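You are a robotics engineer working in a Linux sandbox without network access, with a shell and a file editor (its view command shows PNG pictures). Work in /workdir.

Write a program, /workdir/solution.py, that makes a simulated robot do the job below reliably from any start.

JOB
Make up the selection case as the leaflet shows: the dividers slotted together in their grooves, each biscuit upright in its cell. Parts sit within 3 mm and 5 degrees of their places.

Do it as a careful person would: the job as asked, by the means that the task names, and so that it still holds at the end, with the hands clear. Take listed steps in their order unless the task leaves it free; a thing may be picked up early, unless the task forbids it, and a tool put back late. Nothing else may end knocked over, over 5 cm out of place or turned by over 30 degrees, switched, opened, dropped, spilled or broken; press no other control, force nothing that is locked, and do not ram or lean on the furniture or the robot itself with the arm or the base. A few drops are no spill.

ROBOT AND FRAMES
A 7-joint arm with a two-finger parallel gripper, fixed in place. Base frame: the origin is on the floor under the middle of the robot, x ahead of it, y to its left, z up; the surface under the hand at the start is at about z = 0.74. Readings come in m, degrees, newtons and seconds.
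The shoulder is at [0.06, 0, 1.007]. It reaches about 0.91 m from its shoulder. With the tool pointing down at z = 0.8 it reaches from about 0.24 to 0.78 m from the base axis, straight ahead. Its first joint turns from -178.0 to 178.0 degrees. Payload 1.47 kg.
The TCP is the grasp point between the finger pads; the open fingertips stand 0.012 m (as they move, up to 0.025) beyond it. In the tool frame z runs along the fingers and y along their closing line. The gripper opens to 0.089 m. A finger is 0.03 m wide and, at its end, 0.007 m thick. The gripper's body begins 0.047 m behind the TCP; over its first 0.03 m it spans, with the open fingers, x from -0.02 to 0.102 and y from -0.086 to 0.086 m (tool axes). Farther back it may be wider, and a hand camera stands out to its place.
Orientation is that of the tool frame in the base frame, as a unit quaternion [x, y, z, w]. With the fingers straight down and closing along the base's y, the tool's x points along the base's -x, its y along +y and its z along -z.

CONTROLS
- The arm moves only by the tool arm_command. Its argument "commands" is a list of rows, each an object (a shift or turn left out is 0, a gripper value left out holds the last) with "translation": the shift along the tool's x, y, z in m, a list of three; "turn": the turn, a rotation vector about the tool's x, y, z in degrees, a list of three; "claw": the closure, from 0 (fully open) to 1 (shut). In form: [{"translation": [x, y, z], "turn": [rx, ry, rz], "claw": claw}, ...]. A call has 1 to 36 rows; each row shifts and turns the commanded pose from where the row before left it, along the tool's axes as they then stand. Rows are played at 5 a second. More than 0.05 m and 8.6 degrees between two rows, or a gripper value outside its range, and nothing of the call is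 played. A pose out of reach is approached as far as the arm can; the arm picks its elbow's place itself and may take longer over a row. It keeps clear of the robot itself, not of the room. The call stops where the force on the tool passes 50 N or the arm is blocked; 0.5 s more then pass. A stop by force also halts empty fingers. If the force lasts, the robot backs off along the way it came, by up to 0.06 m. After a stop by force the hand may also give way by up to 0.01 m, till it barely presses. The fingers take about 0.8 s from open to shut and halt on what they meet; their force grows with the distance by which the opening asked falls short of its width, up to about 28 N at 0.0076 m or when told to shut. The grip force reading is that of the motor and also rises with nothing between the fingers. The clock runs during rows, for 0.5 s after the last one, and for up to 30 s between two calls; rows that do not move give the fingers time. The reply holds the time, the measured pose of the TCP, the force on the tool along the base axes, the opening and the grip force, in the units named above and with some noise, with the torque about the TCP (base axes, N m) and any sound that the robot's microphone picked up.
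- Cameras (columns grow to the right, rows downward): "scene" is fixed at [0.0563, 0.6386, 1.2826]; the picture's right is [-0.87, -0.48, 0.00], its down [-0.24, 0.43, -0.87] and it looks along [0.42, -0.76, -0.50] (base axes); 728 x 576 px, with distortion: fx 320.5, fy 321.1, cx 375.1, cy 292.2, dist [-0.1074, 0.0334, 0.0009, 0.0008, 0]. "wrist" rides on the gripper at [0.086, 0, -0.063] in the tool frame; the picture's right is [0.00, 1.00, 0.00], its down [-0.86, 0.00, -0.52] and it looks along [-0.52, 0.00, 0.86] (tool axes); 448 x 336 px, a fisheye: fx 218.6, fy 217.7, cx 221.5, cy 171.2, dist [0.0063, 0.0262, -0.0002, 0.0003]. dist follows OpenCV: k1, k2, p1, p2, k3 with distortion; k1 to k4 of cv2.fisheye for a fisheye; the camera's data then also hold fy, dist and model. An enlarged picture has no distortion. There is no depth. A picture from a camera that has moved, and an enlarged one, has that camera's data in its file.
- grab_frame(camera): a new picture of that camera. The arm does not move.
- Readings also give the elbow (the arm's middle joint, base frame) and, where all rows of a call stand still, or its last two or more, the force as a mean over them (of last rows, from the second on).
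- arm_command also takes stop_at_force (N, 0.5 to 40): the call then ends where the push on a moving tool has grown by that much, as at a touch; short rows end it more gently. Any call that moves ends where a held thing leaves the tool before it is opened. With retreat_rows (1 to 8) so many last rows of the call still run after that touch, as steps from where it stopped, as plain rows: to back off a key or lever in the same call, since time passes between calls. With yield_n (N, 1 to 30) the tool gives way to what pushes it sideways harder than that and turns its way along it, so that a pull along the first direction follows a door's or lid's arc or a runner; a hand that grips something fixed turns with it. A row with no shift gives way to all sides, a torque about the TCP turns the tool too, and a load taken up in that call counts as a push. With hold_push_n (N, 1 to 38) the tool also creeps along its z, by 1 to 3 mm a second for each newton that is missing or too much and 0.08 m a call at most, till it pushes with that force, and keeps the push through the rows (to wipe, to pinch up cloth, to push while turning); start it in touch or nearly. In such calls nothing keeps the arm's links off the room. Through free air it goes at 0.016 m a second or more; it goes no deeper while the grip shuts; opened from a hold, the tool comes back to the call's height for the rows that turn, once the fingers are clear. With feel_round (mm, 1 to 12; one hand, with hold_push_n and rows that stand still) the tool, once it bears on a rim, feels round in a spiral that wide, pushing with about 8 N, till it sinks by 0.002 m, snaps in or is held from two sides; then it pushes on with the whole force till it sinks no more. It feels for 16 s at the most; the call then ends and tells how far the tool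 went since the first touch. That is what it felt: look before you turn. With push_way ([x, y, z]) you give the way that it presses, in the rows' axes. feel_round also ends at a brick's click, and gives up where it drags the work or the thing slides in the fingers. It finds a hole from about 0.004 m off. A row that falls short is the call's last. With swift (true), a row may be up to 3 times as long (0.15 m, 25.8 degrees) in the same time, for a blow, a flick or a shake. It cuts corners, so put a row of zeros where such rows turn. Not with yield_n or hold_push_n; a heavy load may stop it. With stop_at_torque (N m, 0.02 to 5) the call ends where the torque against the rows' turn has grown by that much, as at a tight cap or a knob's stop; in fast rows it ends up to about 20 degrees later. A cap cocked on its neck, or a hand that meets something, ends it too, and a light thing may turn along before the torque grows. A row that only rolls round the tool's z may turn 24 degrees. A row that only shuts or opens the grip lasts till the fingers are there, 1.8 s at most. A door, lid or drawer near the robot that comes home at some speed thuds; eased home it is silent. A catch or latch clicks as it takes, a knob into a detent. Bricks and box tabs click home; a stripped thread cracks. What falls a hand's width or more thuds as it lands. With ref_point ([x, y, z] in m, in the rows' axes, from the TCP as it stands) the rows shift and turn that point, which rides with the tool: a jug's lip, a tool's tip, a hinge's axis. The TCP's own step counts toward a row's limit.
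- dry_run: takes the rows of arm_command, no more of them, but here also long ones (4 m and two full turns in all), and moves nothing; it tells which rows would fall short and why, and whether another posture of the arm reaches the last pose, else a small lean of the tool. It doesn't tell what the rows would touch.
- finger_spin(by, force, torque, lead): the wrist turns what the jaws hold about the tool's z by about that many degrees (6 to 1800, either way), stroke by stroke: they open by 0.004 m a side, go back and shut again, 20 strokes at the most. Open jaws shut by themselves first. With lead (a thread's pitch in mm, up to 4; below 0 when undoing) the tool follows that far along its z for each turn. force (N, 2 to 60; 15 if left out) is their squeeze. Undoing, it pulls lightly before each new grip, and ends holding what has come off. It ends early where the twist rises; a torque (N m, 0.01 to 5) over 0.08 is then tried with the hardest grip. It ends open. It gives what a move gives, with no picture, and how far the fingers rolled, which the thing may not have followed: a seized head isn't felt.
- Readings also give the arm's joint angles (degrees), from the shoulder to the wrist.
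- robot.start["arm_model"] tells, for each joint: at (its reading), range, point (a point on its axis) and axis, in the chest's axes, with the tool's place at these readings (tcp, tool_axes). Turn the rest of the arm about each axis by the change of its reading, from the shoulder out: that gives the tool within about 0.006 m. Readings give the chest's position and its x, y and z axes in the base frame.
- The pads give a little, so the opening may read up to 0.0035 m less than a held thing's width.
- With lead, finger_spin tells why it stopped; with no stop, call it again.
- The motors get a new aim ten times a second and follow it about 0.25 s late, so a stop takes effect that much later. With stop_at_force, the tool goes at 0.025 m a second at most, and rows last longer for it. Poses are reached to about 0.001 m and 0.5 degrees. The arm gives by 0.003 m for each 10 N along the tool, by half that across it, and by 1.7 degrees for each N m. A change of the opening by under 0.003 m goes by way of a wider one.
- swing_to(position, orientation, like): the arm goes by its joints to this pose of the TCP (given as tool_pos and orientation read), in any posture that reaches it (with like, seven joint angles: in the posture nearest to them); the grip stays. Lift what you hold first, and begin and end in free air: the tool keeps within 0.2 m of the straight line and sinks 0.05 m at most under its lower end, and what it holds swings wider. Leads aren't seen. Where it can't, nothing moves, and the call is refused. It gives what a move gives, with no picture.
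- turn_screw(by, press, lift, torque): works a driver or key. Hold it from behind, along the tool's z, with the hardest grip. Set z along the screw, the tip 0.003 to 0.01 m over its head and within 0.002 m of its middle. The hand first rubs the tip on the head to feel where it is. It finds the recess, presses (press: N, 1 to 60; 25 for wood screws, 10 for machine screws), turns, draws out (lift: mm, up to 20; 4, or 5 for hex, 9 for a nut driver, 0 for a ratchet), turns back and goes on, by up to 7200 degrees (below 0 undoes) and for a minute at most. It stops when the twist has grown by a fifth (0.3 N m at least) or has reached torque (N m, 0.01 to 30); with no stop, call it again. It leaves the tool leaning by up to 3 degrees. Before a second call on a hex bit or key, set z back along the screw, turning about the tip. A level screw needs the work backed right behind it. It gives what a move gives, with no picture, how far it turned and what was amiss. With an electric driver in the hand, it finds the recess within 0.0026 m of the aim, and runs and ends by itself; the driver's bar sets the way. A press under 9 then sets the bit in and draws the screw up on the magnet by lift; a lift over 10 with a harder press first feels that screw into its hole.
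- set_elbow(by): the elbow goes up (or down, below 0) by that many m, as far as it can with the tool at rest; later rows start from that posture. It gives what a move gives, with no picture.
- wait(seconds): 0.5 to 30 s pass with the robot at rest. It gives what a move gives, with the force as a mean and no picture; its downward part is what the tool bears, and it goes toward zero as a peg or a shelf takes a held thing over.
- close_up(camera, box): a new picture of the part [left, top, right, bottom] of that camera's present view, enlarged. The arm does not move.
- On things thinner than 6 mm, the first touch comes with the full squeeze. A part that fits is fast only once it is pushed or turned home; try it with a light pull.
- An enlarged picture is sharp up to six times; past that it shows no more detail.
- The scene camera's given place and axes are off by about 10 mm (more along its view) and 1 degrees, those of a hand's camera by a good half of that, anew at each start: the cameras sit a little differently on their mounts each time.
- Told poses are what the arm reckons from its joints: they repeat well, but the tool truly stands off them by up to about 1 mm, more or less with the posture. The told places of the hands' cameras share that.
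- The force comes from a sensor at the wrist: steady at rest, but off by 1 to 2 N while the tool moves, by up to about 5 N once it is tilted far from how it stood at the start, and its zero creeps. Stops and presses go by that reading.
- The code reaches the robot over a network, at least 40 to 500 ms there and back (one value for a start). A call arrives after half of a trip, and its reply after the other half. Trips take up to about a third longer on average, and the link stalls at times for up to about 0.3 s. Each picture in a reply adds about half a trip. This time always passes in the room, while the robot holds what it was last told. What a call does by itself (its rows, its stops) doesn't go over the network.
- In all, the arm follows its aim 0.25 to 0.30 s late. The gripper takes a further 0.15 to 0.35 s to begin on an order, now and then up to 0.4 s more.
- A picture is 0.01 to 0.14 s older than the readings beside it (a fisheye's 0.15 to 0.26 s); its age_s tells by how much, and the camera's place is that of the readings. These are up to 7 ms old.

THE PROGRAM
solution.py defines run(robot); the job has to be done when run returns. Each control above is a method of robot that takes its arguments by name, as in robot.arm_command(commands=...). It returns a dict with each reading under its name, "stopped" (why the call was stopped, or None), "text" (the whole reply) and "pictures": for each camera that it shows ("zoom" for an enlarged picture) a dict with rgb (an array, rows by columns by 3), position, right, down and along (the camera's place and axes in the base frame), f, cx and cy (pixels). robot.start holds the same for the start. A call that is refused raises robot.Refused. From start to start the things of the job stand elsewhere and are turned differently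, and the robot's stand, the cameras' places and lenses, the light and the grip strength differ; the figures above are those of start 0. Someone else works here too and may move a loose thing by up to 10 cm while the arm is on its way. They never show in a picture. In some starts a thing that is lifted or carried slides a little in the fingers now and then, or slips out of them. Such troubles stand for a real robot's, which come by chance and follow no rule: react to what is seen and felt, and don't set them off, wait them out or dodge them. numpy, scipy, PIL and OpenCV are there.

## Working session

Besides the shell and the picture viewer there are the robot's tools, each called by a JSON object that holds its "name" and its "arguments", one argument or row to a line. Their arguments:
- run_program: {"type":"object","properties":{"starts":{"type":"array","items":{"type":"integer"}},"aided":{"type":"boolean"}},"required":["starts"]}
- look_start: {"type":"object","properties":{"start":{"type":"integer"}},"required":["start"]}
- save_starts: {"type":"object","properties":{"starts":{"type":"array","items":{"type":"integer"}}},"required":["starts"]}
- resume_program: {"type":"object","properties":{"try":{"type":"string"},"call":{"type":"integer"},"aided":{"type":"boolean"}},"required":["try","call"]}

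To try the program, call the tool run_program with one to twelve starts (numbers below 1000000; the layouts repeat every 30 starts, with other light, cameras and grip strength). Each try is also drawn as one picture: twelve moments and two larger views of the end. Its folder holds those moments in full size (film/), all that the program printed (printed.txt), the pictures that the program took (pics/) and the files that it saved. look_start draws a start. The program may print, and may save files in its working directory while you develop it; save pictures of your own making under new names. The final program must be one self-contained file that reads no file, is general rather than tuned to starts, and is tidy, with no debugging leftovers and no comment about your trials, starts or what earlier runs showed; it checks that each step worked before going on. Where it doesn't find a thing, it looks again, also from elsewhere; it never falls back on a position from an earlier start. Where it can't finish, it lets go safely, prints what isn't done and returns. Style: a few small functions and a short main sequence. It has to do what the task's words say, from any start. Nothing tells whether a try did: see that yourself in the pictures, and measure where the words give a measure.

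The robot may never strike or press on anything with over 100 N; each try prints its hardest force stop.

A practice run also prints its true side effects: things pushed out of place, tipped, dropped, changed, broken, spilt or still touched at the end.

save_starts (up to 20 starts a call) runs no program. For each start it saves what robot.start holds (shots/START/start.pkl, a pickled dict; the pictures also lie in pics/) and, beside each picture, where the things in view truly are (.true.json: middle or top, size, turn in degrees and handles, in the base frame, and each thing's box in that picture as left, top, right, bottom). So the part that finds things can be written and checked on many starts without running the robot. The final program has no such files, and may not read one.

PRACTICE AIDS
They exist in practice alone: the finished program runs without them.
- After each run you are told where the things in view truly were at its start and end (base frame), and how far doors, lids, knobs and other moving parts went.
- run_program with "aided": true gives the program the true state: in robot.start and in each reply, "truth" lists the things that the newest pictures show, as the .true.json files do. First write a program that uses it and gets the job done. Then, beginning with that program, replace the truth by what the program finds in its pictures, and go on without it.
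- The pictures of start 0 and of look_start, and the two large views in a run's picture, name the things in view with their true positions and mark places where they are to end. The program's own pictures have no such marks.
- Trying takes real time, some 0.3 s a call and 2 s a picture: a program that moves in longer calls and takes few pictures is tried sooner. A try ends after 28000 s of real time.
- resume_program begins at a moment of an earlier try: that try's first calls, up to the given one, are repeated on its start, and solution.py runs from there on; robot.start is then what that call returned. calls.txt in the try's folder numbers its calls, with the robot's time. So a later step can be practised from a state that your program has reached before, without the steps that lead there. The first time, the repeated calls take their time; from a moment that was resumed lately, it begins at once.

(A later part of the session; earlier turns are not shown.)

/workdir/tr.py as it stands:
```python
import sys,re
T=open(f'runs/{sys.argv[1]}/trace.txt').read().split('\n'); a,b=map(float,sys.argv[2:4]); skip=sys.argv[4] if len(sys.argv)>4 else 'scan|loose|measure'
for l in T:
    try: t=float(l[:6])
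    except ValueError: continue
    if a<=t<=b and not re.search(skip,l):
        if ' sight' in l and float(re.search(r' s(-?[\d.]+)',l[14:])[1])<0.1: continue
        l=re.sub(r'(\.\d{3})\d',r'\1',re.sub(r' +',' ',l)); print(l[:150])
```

View /tmp/a.png

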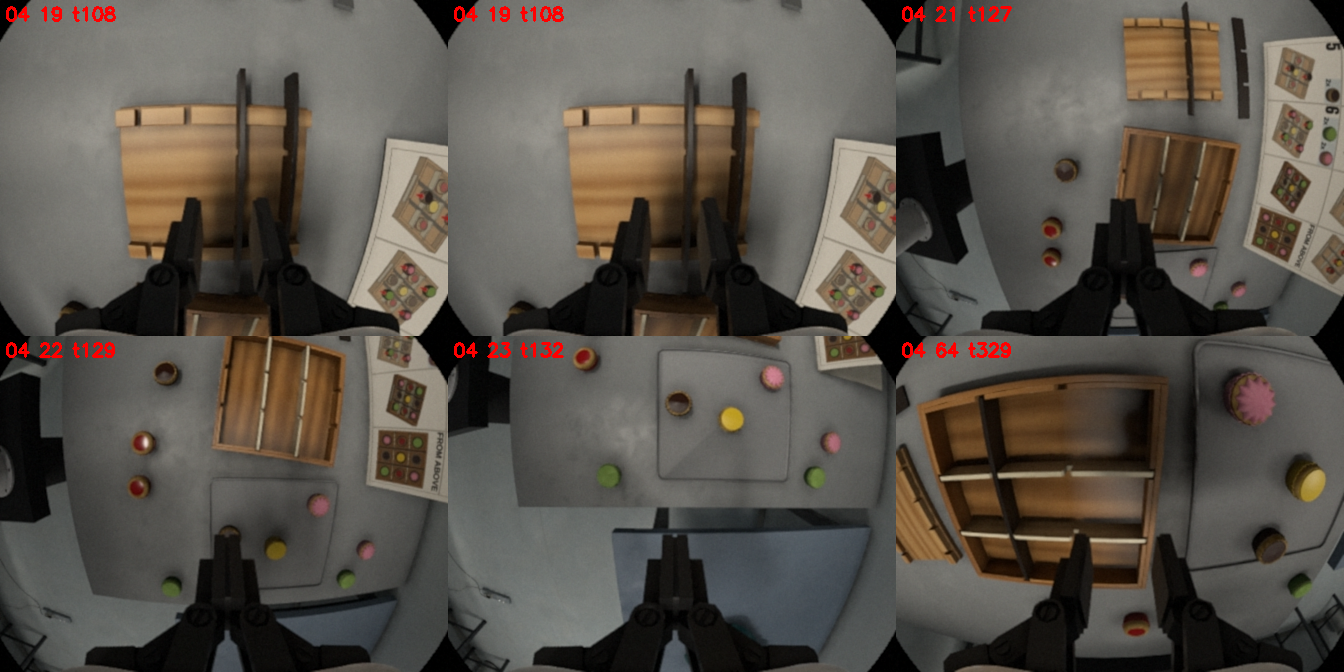

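```bash
cd /workdir && python3 tr.py 033_start168 200 480 'loose|scan|sight' | cut -c1-140 | head -48; python3 tr.py 033_start168 500 640 'loose|scan|sight' | cut -c1-140 | head -16; python3 tr.py 033_start168 980 999 'loose|scan|sight|measure' | cut -c1-140 | grep lemon;  python3 tr.py 033_start103 210 275 'loose|scan|sight' | cut -c1-140
```

```text
 206.4 tri 31 lemon [ 0.731 -0.055 0.743 0. ] s0.39 err [-0.6 -0.2 -0.7] dyaw -0.0 tilt 0
 214.2 lower [-0.1 -0.2 -0.2] [0.4, -0.2, 0.5]
 217.7 picked [ 0.731 -0.055 0.782 90.486 -0.163 -0.323] 0.04 13.9
 222.6 measure 33 install case [ 0.731 0.205 0.74 -2. ] s0.39 err [-0.6 0. 0. ] dyaw 0.0 tilt 0
 229.4 lower [0.6 0.5 0.5] [0.0, -0.4, -0.3]
 230.8 stood [-0.3 0.1 3. ]
 238.6 measure 35 approach case [ 0.730 0.205 0.74 -2. ] s0.44 err [-0.3 0.1 0. ] dyaw 0.0 tilt 0
 238.6 tri 35 lemon [0.727 0.205 0.748 0. ] s0.45 err [-1.2 -0.1 2.2] dyaw -0.0 tilt 0
 238.6 SITS False lemon [-3. 0.7 2.2] s0.45
 246.5 lower [ 1.6 -0.2 3.1] [-0.7, -0.7, 3.6]
 251.2 picked [ 0.732 0.205 0.791 87.892 0.250 -0.400] 0.036 10.7
 253.3 STOP stopped in row 6: the held thing left the tool; the commanded pose is now the me [0.727, 0.136, 0.848] 0.033
 255.1 PRINT lemon biscuit for place (0, 0): stopped in row 6: the held thing left the tool; the commanded pose is now the measured one
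 287.1 measure 41 approach case [ 0.731 0.205 0.74 -1.9 ] s0.44 err [0. 0.1 0. ] dyaw 0.1 tilt 0
 287.1 tri 41 lemon [0.736 0.204 0.746 0. ] s0.37 err [ 0.4 -0.7 0.1] dyaw -0.0 tilt 0
 287.1 SITS False lemon [ 5.3 -0.6 0.1] s0.37
 294.9 lower [1.8 0.2 4.9] [0.3, -0.2, 0.3]
 301.4 PRINT lemon biscuit for place (0, 0): the fingers did not get hold of it
 331.9 measure 47 approach case [ 0.731 0.205 0.74 -2. ] s0.45 err [0. 0.1 0. ] dyaw 0.0 tilt 0
 331.9 tri 47 lemon [0.736 0.204 0.747 0. ] s0.38 err [ 0.1 -0.2 1.6] dyaw -0.0 tilt 0
 331.9 SITS False lemon [ 5.1 -0.1 1.6] s0.38
 339.4 lower [ 0.1 -0.5 5. ] [0.0, 0.0, -0.2]
 345.6 PRINT lemon biscuit for place (0, 0): the fingers did not get hold of it
 375.1 measure 53 approach case [ 0.730 0.205 0.74 -1.95 ] s0.45 err [-0.2 0.2 0. ] dyaw 0.0 tilt 0
 375.1 tri 53 lemon [0.734 0.204 0.746 0. ] s0.37 err [-0.3 -0.3 0.8] dyaw -0.0 tilt 0
 375.1 SITS False lemon [ 3.9 -0.4 0.8] s0.37
 382.8 lower [ 1.1 -0. 4.8] [-1.4, -0.4, 1.1]
 388.9 PRINT lemon biscuit for place (0, 0): the fingers did not get hold of it
 419.3 measure 59 approach case [ 0.730 0.205 0.74 -2. ] s0.46 err [-0.3 -0. 0. ] dyaw 0.0 tilt 0
 419.3 tri 59 lemon [0.733 0.204 0.747 0. ] s0.39 err [-1.1 -0.2 1.3] dyaw -0.0 tilt 0
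 419.3 SITS False lemon [ 3.2 -0.1 1.3] s0.39
 427.0 lower [ 1.3 -0.1 3.9] [-0.8, 0.0, 0.7]
 431.2 STOP stopped in row 3: the held thing left the tool; the commanded pose is now the me [0.732, 0.204, 0.800] 0.035
 433.0 PRINT lemon biscuit for place (0, 0): stopped in row 3: the held thing left the tool; the commanded pose is now the measured one
 464.4 measure 65 approach case [ 0.731 0.205 0.74 -2. ] s0.45 err [ 0. -0. 0.] dyaw 0.0 tilt 0
 464.4 tri 65 lemon [0.732 0.204 0.746 0. ] s0.39 err [-1.3 -0.5 0.6] dyaw -0.0 tilt 0
 464.4 SITS True lemon [ 1.6 -0.4 0.6] s0.39
 464.4 INSTALL ('jam', -1, 0, 0, 0.746)
 472.9 tri 67 jam [ 0.666 -0.187 0.74 0. ] s0.39 err [-0.5 -0.1 0. ] dyaw -0.0 tilt 0
 479.5 lower [ 1. -0.1 -0.2] [-0.1, 0.0, 0.0]
 505.2 measure 71 approach case [ 0.730 0.204 0.74 -1.95 ] s0.42 err [-0.4 -0.2 0. ] dyaw 0.0 tilt 0
 505.2 tri 71 jam [0.668 0.207 0.747 0. ] s0.41 err [-1. 0.4 1.5] dyaw -0.0 tilt 0
 505.2 SITS True jam [-0.6 0.4 1.5] s0.41
 505.2 INSTALL ('jam', 1, 0, 0, 0.746)
 514.0 tri 73 jam [ 0.486 -0.185 0.740 0. ] s0.39 err [-0.6 -0. 0.3] dyaw 0.0 tilt 0
 520.6 lower [-0.6 -0.4 -0.9] [0.1, 0.3, -0.2]
 524.6 picked [ 0.486 -0.189 0.778 90.080 10.058 -0.007] 0.039 12.8
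 531.3 measure 75 install case [ 0.731 0.205 0.74 -1.95 ] s0.37 err [ 0.1 -0. 0. ] dyaw 0.0 tilt 0
 531.3 PRINT jam biscuit for place (1, 0): the hand cannot get there
 531.3 SET_DOWN
 540.5 lower [-0.3 0.3 6.2] [-0.2, 0.4, 0.0]
 574.6 tri 81 jam [ 0.486 -0.185 0.740 0. ] s0.41 err [-0.8 -0. 0.6] dyaw 0.0 tilt 0
 582.6 lower [0.3 0. 0.2] [0.1, 0.5, 0.0]
 586.1 picked [ 0.486 -0.189 0.779 90.228 9.574 -0.181] 0.039 12.8
 586.1 PRINT jam biscuit for place (1, 0): the hand cannot get there
 586.1 SET_DOWN
 984.8 SITS False lemon [ 2.5 -0.2 0. ] s0.45
 984.8 INSTALL ('lemon', 0, 0, 0, 0.746)
 991.2 tri 143 lemon [0.731 0.203 0.746 0. ] s0.37 err [-1.1 -0.3 0.7] dyaw -0.0 tilt 0
 991.2 SITS True lemon [ 1.9 -0.3 0.7] s0.37
 210.6 measure 35 approach case [ 0.644 0.142 0.74 90.2 ] s0.41 err [-0.1 -0.7 0. ] dyaw 0.2 tilt 0
 210.6 tri 35 lemon [0.644 0.141 0.746 0. ] s0.47 err [-0.1 -1.2 0.3] dyaw 0.0 tilt 0
 210.6 SITS True lemon [-0.4 0. 0.3] s0.47
 210.6 INSTALL ('jam', -1, 0, 0, 0.746)
 216.8 tri 37 jam [ 0.547 -0.04 0.743 0. ] s0.37 err [-1.1 -0. -0.3] dyaw -0.0 tilt 0
 222.6 lower [0.4 0.1 0.9] [0.4, 0.7, 0.7]
 226.1 picked [ 0.548 -0.040 0.783 90.162 -0.000 -0.162] 0.04 15.9
 230.1 measure 39 install case [ 0.644 0.142 0.74 90.3 ] s0.40 err [-0.5 -0.9 0. ] dyaw 0.3 tilt 0
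 235.9 lower [-0.3 0.3 -0.1] [0.3, 0.6, 0.2]
 237.2 stood [ 0.5 -0.6 2.3]
 244.2 measure 41 approach case [ 0.644 0.142 0.74 90.2 ] s0.42 err [-0.3 -0.7 0. ] dyaw 0.2 tilt 0
 244.2 tri 41 jam [0.642 0.079 0.746 0. ] s0.37 err [-1.9 0.6 0.7] dyaw -0.0 tilt 0
 244.2 SITS False jam [-0.7 2.8 0.7] s0.37
 251.2 lower [-0. -0.4 0.3] [0.3, 1.0, 0.6]
 254.9 picked [ 0.644 0.079 0.788 89.837 0.162 -0.323] 0.038 17.2
 258.7 measure 43 install case [ 0.644 0.142 0.74 90.3 ] s0.40 err [-0.3 -0.9 0. ] dyaw 0.3 tilt 0
 264.7 lower [0.7 0.2 0.6] [0.4, 0.6, 1.2]
 266.0 stood [-0.2 -0.3 0.8]
 273.1 measure 45 approach case [ 0.644 0.142 0.74 90.15 ] s0.41 err [-0.7 -0.9 0. ] dyaw 0.2 tilt 0
 273.1 tri 45 jam [0.642 0.079 0.747 0. ] s0.38 err [-1.2 0.5 1.3] dyaw -0.0 tilt 0
 273.1 SITS True jam [-0.5 1.6 1.3] s0.38
 273.1 INSTALL ('jam', 1, 0, 0, 0.746)
```

```bash
cd /workdir && wc -l p*.py solution.py && cat p1_core.py
```

```text
   140 p1_core.py
   324 p2_see.py
   333 p3_plan.py
   312 p4_job.py
    71 p9_log.py
  1180 solution.py
  2360 total
"""Makes up the selection case: two cream dividers, two black ones across them, then nine biscuits.

A hand pose is (x, y, z, heading, lean, roll): the TCP, the bearing of the camera's side of the hand, the
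tilt of the fingers toward that bearing and their tilt across it. The place of a thing is (x, y, z, yaw),
with z at its foot. Lengths are in metres, angles in degrees.
"""
import contextlib
import itertools
from collections import namedtuple

import cv2
import numpy as np
from scipy import ndimage
from scipy.optimize import least_squares
from scipy.spatial.transform import Rotation

TABLE = 0.74
CASE_HALF, CASE_HEIGHT, CASE_FLOOR, PITCH = 0.1, 0.03, TABLE + 0.006, 0.062
DIVIDER_LENGTH, DIVIDER_THICK, DIVIDER_HEIGHT, RACK_FLOOR = 0.189, 0.004, 0.024, TABLE + 0.008
LEAFLET_HALF, LEAFLET_HEIGHT, LEAFLET_SLANT = 0.21, 0.265, 27
BISCUIT_RADIUS, BISCUIT_HEIGHT = 0.0205, 0.027
BENCH_MIDDLE, BENCH_SPAN = np.array([0.6, 0.1, TABLE, 0.0]), (0.38, 0.54, 0)
OPEN, TRAVEL_HEIGHT, FORBIDDEN, SEEN = 0.089, 0.825, 1000, 0.16
SHOULDER, CAMERA_ON_HAND = np.array([0.06, 0.0, 1.007]), np.array([0.086, 0.0, -0.063])
REST, EASY_JOINTS = np.array([0.5, -0.1, 1.02, 90, 0, 0]), [-12, 0, 0, 105, 0, 70, -102]
FINGERS_DOWN = np.diag([1.0, -1.0, -1.0])
Z = np.array([0.0, 0.0, 1.0])

# The leaflet's steps. Places are in cells from the middle of the case, along its labelled wall and across it.
Part = namedtuple('Part', 'kind along across turn foot', defaults=[0, CASE_FLOOR])
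PARTS = [Part('cream', 0, 0.5), Part('cream', 0, -0.5), Part('black', 0.5, 0, 90), Part('black', -0.5, 0, 90),
         Part('lemon', 0, 0), Part('jam', -1, 0), Part('jam', 1, 0), Part('chocolate', 0, 1), Part('chocolate', 0, -1),
         Part('pistachio', -1, 1), Part('pistachio', 1, -1), Part('gem', 1, 1), Part('gem', -1, -1)]
CASE_WALLS = [(0, 1.55, 0), (0, -1.55, 0), (1.55, 0, 90), (-1.55, 0, 90)]
Thing = namedtuple('Thing', 'kind place score')


class Trouble(Exception):
    """A step did not go as it should."""


class OutOfReach(Trouble):
    """No pose of the hand gets to a place."""


class EmptyHanded(Trouble):
    """The fingers shut on nothing."""


class Missing(Trouble):
    """A part is nowhere to be seen."""


# ---------------------------------------------------------------- geometry

def wrap(angle, period=360):
    return (angle + period / 2) % period - period / 2


def bearing(angle):
    """The level unit vector at this angle from the base's x."""
    angle = np.radians(angle)
    return np.stack([np.cos(angle), np.sin(angle), np.zeros_like(angle)], -1)


def apart(a, b):
    return np.hypot(a[..., 0] - b[..., 0], a[..., 1] - b[..., 1])


def sides(yaw):
    """The level unit vectors along this yaw and across it."""
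    return bearing(yaw + np.array([0, 90]))


def relative(points, place):
    """The points' level offsets from the place, along its yaw and across it."""
    return (points[..., :3] - place[:3]) @ sides(place[3]).T


def grid(*ranges):
    return np.stack(np.meshgrid(*ranges, indexing='ij'), -1).astype(float)


def axes(pose):
    """The tool's axes, as columns, for one hand pose or many."""
    angles = np.asarray(pose)[..., [3, 5, 4]] * [1, 1, -1]
    return Rotation.from_euler('ZXY', angles, degrees=True).as_matrix() @ FINGERS_DOWN


def shifted(pose, shift):
    return np.concatenate([pose[..., :3] + shift, pose[..., 3:]], -1)


def fingertip(opening):
    """How far the fingertips stand beyond the TCP; they swing on links."""
    return np.sqrt(0.055 ** 2 - (opening / 2 - 0.009) ** 2) - 0.03


# ---------------------------------------------------------------- pictures

class View:
    """A picture of the wrist camera, read at points of the room."""

    def __init__(self, picture, pose, opening, mount, tint):
        self.picture, self.pose, self.opening = picture, pose, opening
        self.rgb = np.minimum(picture['rgb'] / tint, 255 / tint.max()).astype(np.float32)
        self.remount(mount)

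    def remount(self, mount):
        """Corrects the told camera by a shift and a turn in its own axes."""
        told = np.stack([self.picture[key] for key in ('right', 'down', 'along')], 1)
        self.eye = self.pose[:3] + axes(self.pose) @ CAMERA_ON_HAND + told @ mount[:3]
        self.axes = told @ Rotation.from_rotvec(mount[3:]).as_matrix()

    def pixels(self, points):
        rays = (points - self.eye) @ self.axes
        off_axis = np.hypot(rays[..., :1], rays[..., 1:2]) + 1e-12
        angle = np.arctan2(off_axis, rays[..., 2:])
        flat = rays[..., :2] / off_axis * angle * np.polyval([*self.picture['dist'][::-1], 1], angle ** 2)
        return flat * [self.picture['f'], self.picture['fy']] + [self.picture['cx'], self.picture['cy']]

    def colours(self, points):
        where = np.moveaxis(self.pixels(points), -1, 0)[::-1]
        return np.stack([ndimage.map_coordinates(self.rgb[..., k], where, order=1, mode='nearest')
                         for k in range(3)], -1)

    def shows(self, points):
        """Which of the points are in the picture and not behind the hand."""
        half = np.array(self.rgb.shape[1::-1]) / 2
        offset = self.pixels(points) - half
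        shown = (np.abs(offset) < half - 3).all(-1) & (np.linalg.norm(offset, axis=-1) < 1.04 * half[0])
        tool = axes(self.pose)
        eye, rays = (self.eye - self.pose[:3]) @ tool, (points - self.eye) @ tool
        slope = rays / np.maximum(-rays[..., :1], 1e-6)
        shown &= eye[2] + slope[..., 2] * (eye[0] - 0.04) > -0.044
        for face in (0.016, 0.008, 0.0, -0.008, -0.016):
            hit = eye + slope * (eye[0] - face)
            up, out = fingertip(self.opening) - hit[..., 2], np.abs(hit[..., 1]) - self.opening / 2
            shown &= (up < -0.003) | (out < -0.003) | (out > np.interp(up, [0, 0.03, 0.06], [0.01, 0.02, 0.06]))
        return shown
```

```bash
cd /workdir && cat p2_see.py
```

```text
def top_view(views, points):
    """The colours at the points, each from the nearest view that shows it, and NaN where none does."""
    distance = np.array([np.where(view.shows(points), apart(points, view.eye), np.inf) for view in views])
    rgb = np.full(points.shape, np.nan, np.float32)
    for view, own in zip(views, (distance == distance.min(0)) & np.isfinite(distance)):
        rgb[own] = view.colours(points[own])
    return rgb


# ---------------------------------------------------------------- finding and measuring things

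STANDING, FALLEN = ('cream', 'black'), ('fallen cream', 'fallen black')
DIVIDERS = STANDING + FALLEN
HEMMED_BY = {'cream': 'black', 'fallen cream': 'cream', 'fallen black': 'black'}
# for each biscuit the height and the radius of its topping, and the range of hues that it shows
TOPPINGS = {'lemon': (0.026, 0.018, 40, 68), 'jam': (0.027, 0.0125, -7, 5), 'chocolate': (0.0245, 0.016, 5, 19),
            'pistachio': (0.0233, 0.019, 72, 88), 'gem': (0.0223, 0.0162, -60, -8)}
# a biscuit that lies on its side or upside down is known by the hue of its paper cup
TUMBLED = {'tumbled lemon': 51, 'tumbled jam': 1, 'tumbled chocolate': 15, 'tumbled pistachio': 95, 'tumbled gem': -16}
# for each kind a mix of red, green and blue that is higher inside its outline than outside
TONES = {'case': (0.7, 0.0, -0.7), 'leaflet': (1.0, 0.0, -0.4), 'cream': (-1.0, 1.8, -0.35), 'black': (-1.2, 0.0, 0.7),
         'lemon': (0.2, 0.4, -0.35), 'jam': (0.15, -0.65, 0.4), 'chocolate': (-0.8, -0.6, 1.15),
         'pistachio': (-0.3, 0.8, -0.3), 'gem': (0.4, -1.0, 0.6),
         'fallen cream': (-1.0, 1.8, -0.35), 'fallen black': (-1.2, 0.0, 0.7)}
# from close by a black divider can gleam brighter than what is round it, so hue counts for more there
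SHEEN = (-0.3, -0.3, 0.8)
# for the rough search: its step, how far inside and outside the outline it looks, and its step of yaw
SEARCHES = {'case': (0.004, 0.004, 0.006, 3), 'leaflet': (0.004, 0.005, 0.008, 1.5),
            **dict.fromkeys(STANDING, (0.002, 0.002, 0.008, 2)), **dict.fromkeys(FALLEN, (0.003, 0.005, 0.006, 2)),
            **dict.fromkeys(TOPPINGS, (0.0015, 0.004, 0.002, 360))}


def rectangle(length, width, yaw, counts):
    """Points along the ends and sides of a level rectangle about the origin, and their outward normals."""
    points, normals = [], []
    for side in range(4):
        out, half, count = bearing(yaw + 90 * side), np.roll([length, width], side) / 2, counts[side % 2]
        along = (np.arange(count) - (count - 1) / 2) * 2 * (half[1] - 0.001) / count
        points.append(half[0] * out + np.outer(along, np.cross(Z, out)))
        normals.append(np.tile(out, (count, 1)))
    return np.concatenate(points), np.concatenate(normals)


def outline(kind, yaw):
    """The level edge by which a thing is known, with its foot at the origin: points and outward normals."""
    if kind in TOPPINGS:
        height, radius = TOPPINGS[kind][:2]
        normals = bearing(np.arange(0, 360, 5))
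        return radius * normals + height * Z, normals
    if kind == 'leaflet':
        along = np.linspace(-LEAFLET_HALF, LEAFLET_HALF, 211)
        return np.outer(along, bearing(yaw + 90)), np.tile(-bearing(yaw), (len(along), 1))
    if kind == 'case':
        points, normals = rectangle(2 * CASE_HALF, 2 * CASE_HALF, yaw, (24, 24))
        return points + CASE_HEIGHT * Z, normals
    width, height = (DIVIDER_HEIGHT, DIVIDER_THICK) if kind in FALLEN else (DIVIDER_THICK, DIVIDER_HEIGHT)
    points, normals = rectangle(DIVIDER_LENGTH - 0.002, width, yaw, (9, 45))
    return points + height * Z, normals


def top_of(kind):
    return outline(kind, 0)[0][0, 2] * Z


def tone(kind, rgb):
    return np.sqrt(rgb + 10) @ np.float32(TONES[kind])


def soften(step):
    return step / (1 + np.abs(step))


def match_map(windows, inner, outer):
    """For each window of a map of tones, how evenly the tone falls from its inner to its outer pixels."""
    total = squares = 0
    for a, b in zip(inner, outer):
        step = cv2.patchNaNs(soften(windows[..., a[0], a[1]] - windows[..., b[0], b[1]]))
        total, squares = total + step / len(inner), squares + step * step / len(inner)
    return total - 0.6 * np.sqrt(np.abs(squares - total ** 2))


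def candidates(kind, views, middle, span):
    """The places within the span (x, y, yaw) of the middle that look most like this kind, with their scores."""
    step, inside, outside, turn = SEARCHES[kind]
    edge = outline(kind, 0)[0]
    margin = int((np.linalg.norm(edge[:, :2], axis=1).max() + outside) / step) + 1
    counts = (np.array(span[:2]) / step).astype(int) + margin
    plane = middle[:3] + grid(*(step * np.arange(-count, count + 1) for count in counts), edge[:1, 2])[:, :, 0]
    tones = cv2.GaussianBlur(tone(kind, top_view(views, plane)), (3, 3), 0)
    windows = np.lib.stride_tricks.sliding_window_view(tones, (2 * margin + 1,) * 2)
    plane = plane[margin:-margin, margin:-margin]
    best, best_yaw = np.zeros((2, *plane.shape[:2]))
    for yaw in middle[3] + turn * np.arange(-(span[2] // turn), span[2] // turn + 1):
        points, normals = (part[::3, :2] / step for part in outline(kind, yaw))
        inner, outer = (np.rint(points + gap * normals).astype(int) + margin for gap in (-inside, outside))
        score = match_map(windows, inner, outer)
        best_yaw[score > best] = yaw
        best = np.maximum(best, score)
    while best.max() > 0.1:
        peak = np.unravel_index(best.argmax(), best.shape)
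        place = np.r_[plane[peak][:2], middle[2], best_yaw[peak]]
        yield Thing(kind, place, best[peak])
        best[(np.abs(relative(plane, place)) < [0.025 if kind in TOPPINGS else 0.15, 0.025]).all(-1)] = 0


def contrast(kind, view, points, gaps):
    """How much more like this kind the view looks a gap inside of the points than a gap outside."""
    step = np.sqrt(view.colours(points - gaps) + 10) - np.sqrt(view.colours(points + gaps) + 10)
    return soften(step @ TONES[kind] + (step @ SHEEN + 0.6 * np.abs(step[..., 1]) if 'black' in kind else 0))


def refine(kind, place, views, freedom, edges=None, reach=14):
    """Moves the place (along, across, round: as far as each is free) to where its outline, or the edges that face
    the given ways, fit best."""
    moves = np.r_[np.c_[sides(place[3]), [0, 0]], [[0, 0, 0, 500]]]
    rough = [(0.001, 0.0007, reach)] if kind in DIVIDERS else [(0.002, 0.002, 4), (0.0012, 0.0007, 3)]
    for gap, step, count in rough + [(0.0008, 0.0002, 3)]:
        steps, scores = step * np.arange(-count, count + 1), []
        changes = grid(*(steps if free else [0] for free in freedom)).reshape(-1, 3) @ moves
        turns = Rotation.from_euler('z', -changes[:, 3:], degrees=True).as_matrix()
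        for view in views:
            points, normals = outline(kind, place[3])
            if kind == 'case':  # the foot of a wall that faces the camera shows too
                facing = ((view.eye - place[:3] - points) * normals).sum(1) > 0
                points, normals = np.r_[points, points[facing] * [1, 1, 0]], np.r_[normals, normals[facing]]
            used = view.shows(place[:3] + points) & (edges is None or np.inner(normals, edges).max(1) > 0.5)
            moved = points[used] @ turns + (place + changes)[:, None, :3]
            scores.append(contrast(kind, view, moved, gap * normals[used] @ turns))
        scores = np.concatenate(scores, 1)
        if scores.shape[1] < 5:
            return Thing(kind, place, 0.0)
        best = scores.mean(1).argmax()
        place = place + changes[best]
    return Thing(kind, place, scores[best].mean() - 0.6 * scores[best].std())


def measure(kind, guess, views):
    """The case or a biscuit within a few millimetres of the guess."""
    return refine(kind, guess, views, (1, 1, kind == 'case'))


def toward(place, eye):
    """The level unit vectors along and across the place that point to the eye's side of it."""
    return sides(place[3]) * np.sign(relative(eye, place))[:, None]


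def slide_to_end(kind, place, width, view):
    """A divider, moved lengthwise till its nearer end is at the edge where the strip stops standing out."""
    along, across = toward(place, view.eye)
    spans = np.arange(0.04, 0.135, 0.001)
    line = place[:3] + top_of(kind) + np.outer(spans, along)
    ridge = np.array([[contrast(kind, view, line + side * width / 2, side * gap) for gap in (0.0007, 0.0012, 0.002)]
                      for side in (across, -across)]).max(1).mean(0)
    fit = np.cumsum(ridge - 0.45 * np.median(ridge[:30])) + 5 * contrast(kind, view, line, 0.0015 * along)
    return refine(kind, shifted(place, (spans[fit.argmax()] - DIVIDER_LENGTH / 2) * along), [view], (1, 0, 0), [along])


def measure_standing(kind, guess, view):
    """A divider on its edge, from above. Shadows can pass for a black one, so it has to show more clearly."""
    across = sides(guess[3])[1]
    flanks = refine(kind, guess, [view], (0, 1, 1), [across, -across])
    end = slide_to_end(kind, flanks.place, DIVIDER_THICK, view)
    return end._replace(score=min(1.5 * end.score, flanks.score) - 0.1 * (kind == 'black'))


def face_marks(place, view):
    """How much more the left half of a fallen divider's face looks notched than its right, and how streaky it is."""
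    steps = np.arange(-160, 161) * 0.0005
    points = place[:3] + DIVIDER_THICK * Z + grid(steps, np.linspace(0.009, -0.009, 7)) @ sides(place[3])
    face = np.sqrt(view.colours(points) + 10)
    halves = np.array([face[:, :3], face[:, 4:]]).mean(2)
    cuts = ((halves[:, 8:-8] - halves[:, :-16]) * (halves[:, 8:-8] - halves[:, 16:])).sum(-1)
    left, right = sum(np.sqrt(cuts[:, np.abs(steps[8:-8] - notch) < 0.005].max(1, initial=0))
                      for notch in (-PITCH / 2, PITCH / 2))
    return left - right, np.median(np.abs(np.diff(face[..., 1], 2)).max(1))


def measure_fallen(kind, guess, view):
    """A divider on its face, with the edge that belongs on top to the left of its yaw. Its width tells its height."""
    across = sides(guess[3])[1]
    guess = refine(kind, guess, [view], (0, 1, 1), [across, -across]).place
    left, right = (refine(kind, guess, [view], (0, 1, 1), [edge], reach=6) for edge in (across, -across))
    place, width = (left.place + right.place) / 2, DIVIDER_HEIGHT + (left.place - right.place)[:3] @ across
    ray = view.eye - place[:3] - top_of(kind)
    rise = np.clip(ray[2] * (1 - DIVIDER_HEIGHT / width), TABLE - place[2], TABLE + 0.035 - place[2])
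    end = slide_to_end(kind, shifted(place, rise * (Z + ray @ across / ray[2] * across)), DIVIDER_HEIGHT, view)
    notched, streaky = face_marks(end.place, view)
    score = min(1.5 * end.score, min(left.score, right.score) + 0.18, 0.13 * abs(notched), 0.7 - 0.6 * streaky) - 0.1
    return Thing(kind, end.place + [0, 0, 0, 180 * ((notched > 0) != (kind == 'fallen cream'))], score)


def locate(kind, guess, view):
    """The thing near the guess in a close view, taken to stand at the guess's height."""
    rough = candidates(kind, [view], guess, (0.03, 0.03, 0) if kind in TOPPINGS else (0.008, 0.016, 6))
    starts = [thing.place for thing in itertools.islice(rough, 1)]
    if kind in TOPPINGS:
        return measure(kind, starts[0], [view]) if starts else Thing(kind, guess, 0.0)
    measure_divider = measure_fallen if kind in FALLEN else measure_standing
    return max((measure_divider(kind, start, view) for start in [guess, *starts]), key=lambda thing: thing.score)


def sight(kind, guess, view):
    """The thing near the guess in a view from above; a biscuit may stand low or up on something."""
    if kind not in TOPPINGS:
        return locate(kind, guess, view)
    found = [locate(kind, np.r_[guess[:2], foot, 0], view) for foot in (guess[2], TABLE + 0.015, TABLE + CASE_HEIGHT)]
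    return max((thing for thing in found if has_topping(kind, thing.place, [view])),
               key=lambda thing: thing.score, default=Thing(kind, guess, 0.0))


def triangulate(thing, above, aside):
    """A thing that was sighted from above, at the height where the line of sight of a second view meets that one."""
    kind, place, _ = thing
    far = -toward(place, aside.eye)[1]
    if kind in STANDING:
        other = refine(kind, shifted(place, 0.003 * far), [aside], (0, 1, 1), [far])
    else:
        other = locate(kind, place, aside)
    rays = np.array([above.eye - place[:3], aside.eye - other.place[:3]]) - top_of(kind)
    first, second = rays / rays[:, 2:]
    way = far if kind in STANDING else first - second
    rise = np.clip((other.place - place)[:3] @ way / ((first - second) @ way), TABLE - place[2], 0.035)
    thing = locate(kind, shifted(place, rise * (Z if kind in STANDING else first)), above)
    return thing._replace(score=min(thing.score, other.score + 0.08 * (kind in TOPPINGS)))


def chroma(rgb):
    """Colours as complex numbers: the size is the saturation and the angle the hue, which glare leaves alone."""
    rgb = np.nan_to_num(rgb)
    return rgb @ np.exp(2j * np.pi * np.arange(3) / 3) / (rgb.max(-1) + 1)


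def has_topping(kind, place, views):
    height, radius, low, high = TOPPINGS[kind]
    disc = np.multiply.outer(np.linspace(0.2, 0.6, 4) * radius, bearing(np.arange(0, 360, 20)))
    colour = chroma(top_view(views, place[:3] + disc + height * Z)).mean()
    return low < np.angle(colour, deg=True) < high and abs(colour) > 0.06


def flank_fits(thing, view):
    """Whether a black divider is dark from the side, unlike a shadow, and a lemon round has dough under its top."""
    kind, place, _ = thing
    if kind == 'black':
        face = grid(np.linspace(-0.08, 0.08, 33), [0.002], [0.012, 0.016, 0.02]) @ [*toward(place, view.eye), Z]
        return np.median(view.colours(place[:3] + face)[..., 1]) < 0.42 * np.median(view.rgb[..., 1])
    x, y, _ = view.eye - place[:3]
    front = 0.019 * bearing(np.degrees(np.arctan2(y, x)) + np.arange(-30, 31, 3))
    band = place[:3] + front + np.multiply.outer(np.arange(0.015, 0.025, 0.0005), [Z])
    return kind != 'lemon' or np.angle(chroma(view.colours(band)).mean(1), deg=True).min() < 45


def cups(kind, views, middle, span):
    """Patches of the colour and size of a tumbled biscuit's paper cup. The yaw is that of its axis if it lies level."""
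    plane = middle[:3] + grid(*(np.arange(-half, half, 0.001) for half in span[:2]), [0.025])[:, :, 0]
    colour = chroma(cv2.blur(top_view(views, plane), (3, 3))) / np.exp(1j * np.radians(TUMBLED[kind]))
    alike = (np.abs(np.angle(colour, deg=True)) < 7) & (np.abs(colour) > 0.11)
    labels, count = ndimage.label(ndimage.binary_opening(ndimage.binary_closing(alike), iterations=4))
    for label in range(count):
        points = plane[labels == label + 1, :2]
        variances, directions = np.linalg.eigh(np.cov(points.T))
        if 0.0035 ** 2 < variances[0] and 0.007 ** 2 < variances[1] < 0.015 ** 2:
            yaw = np.degrees(np.arctan2(*directions[::-1, 0])) if variances[1] > 1.4 * variances[0] else 0
            yield Thing(kind, np.r_[points.mean(0), middle[2], yaw], 0.2)


def search(kind, views):
    """Places on the table that look like this kind. Dividers may lie high, so each view is searched alone."""
    if kind in DIVIDERS:
        found = [candidates(kind, [view], np.r_[BENCH_MIDDLE[0], view.eye[1], RACK_FLOOR, 0], (0.3, 0.15, 90))
                 for view in views]
    else:
        found = [(cups if kind in TUMBLED else candidates)(kind, views, shifted(BENCH_MIDDLE, 0.002 * Z), BENCH_SPAN)]
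    return [thing for things in found for thing in itertools.islice(things, 40)]


def coincide(thing, place):
    """Whether the thing is roughly at this place."""
    if thing.kind not in DIVIDERS:
        return apart(thing.place, place) < 0.02
    parallel = abs(wrap(thing.place[3] - place[3], 180)) < 7
    return parallel and (np.abs(relative(thing.place, place)) < [0.07, 0.017]).all()


def grain_yaw(case, views):
    """The case's yaw, turned so that it runs with the grain of its floor, as its labelled wall does."""
    steps = np.linspace(-0.06, 0.06, 61)
    floor = case[:3] + 0.006 * Z + grid(steps, steps) @ sides(case[3])
    nearest = min(views, key=lambda view: apart(view.eye, case))
    shade = np.log(nearest.colours(floor)[..., 1] + 10)
    stripes = [shade.mean(axis) for axis in (0, 1)]
    ripple = [np.abs(ndimage.gaussian_filter1d(line, 2, order=2))[5:-5].mean() for line in stripes]
    return case[3] + 90 * np.argmax(ripple)


def rim_sightings(view, case, reach):
    """Points of the case's rim (along, across), the pixels where that edge shows, and its normals there."""
    points, normals = outline('case', case[3])
    points += case[:3]
    steps, step = np.linspace(-reach, reach, 41, retstep=True)
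    rgb = view.colours(points[:, None] + steps[:, None] * normals[:, None])
    fall = ndimage.gaussian_filter1d(rgb[..., 2] - rgb[..., 0], max(1, 0.0006 / step), order=1, mode='nearest') / step
    clear = view.shows(points) & (fall.max(1) > 3000) & (((view.eye - points) * normals).sum(1) < 0)
    points, normals, found = points[clear], normals[clear], steps[fall.argmax(1)][clear]
    along = view.pixels(points + 0.001 * np.cross(Z, normals)) - view.pixels(points)
    across = along[:, ::-1] * [1, -1] / np.linalg.norm(along, axis=1, keepdims=True)
    return relative(points, case), view.pixels(points + found[:, None] * normals), across


def calibrate(views, case):
    """How the camera sits on its mount and where the case is, from the case's rim in several views."""
    def errors(state, sightings):
        middle = np.r_[state[:2], TABLE + CASE_HEIGHT]
        for view, (rim, pixels, across) in zip(views, sightings):
            view.remount(state[3:])
            yield ((view.pixels(middle + rim @ sides(state[2])) - pixels) * across).sum(1)

    state = np.r_[case[[0, 1, 3]], np.zeros(6)]
    for reach in (0.02, 0.008, 0.004, 0.003):
        sightings = [rim_sightings(view, np.r_[state[:2], TABLE, state[2]], reach) for view in views]
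        state = least_squares(lambda trial: np.concatenate([*errors(trial, sightings), 30 * trial[3:]]), state,
                              loss='soft_l1', f_scale=0.3, x_scale='jac').x
    return state[3:], np.r_[state[:2], TABLE, state[2]]
```

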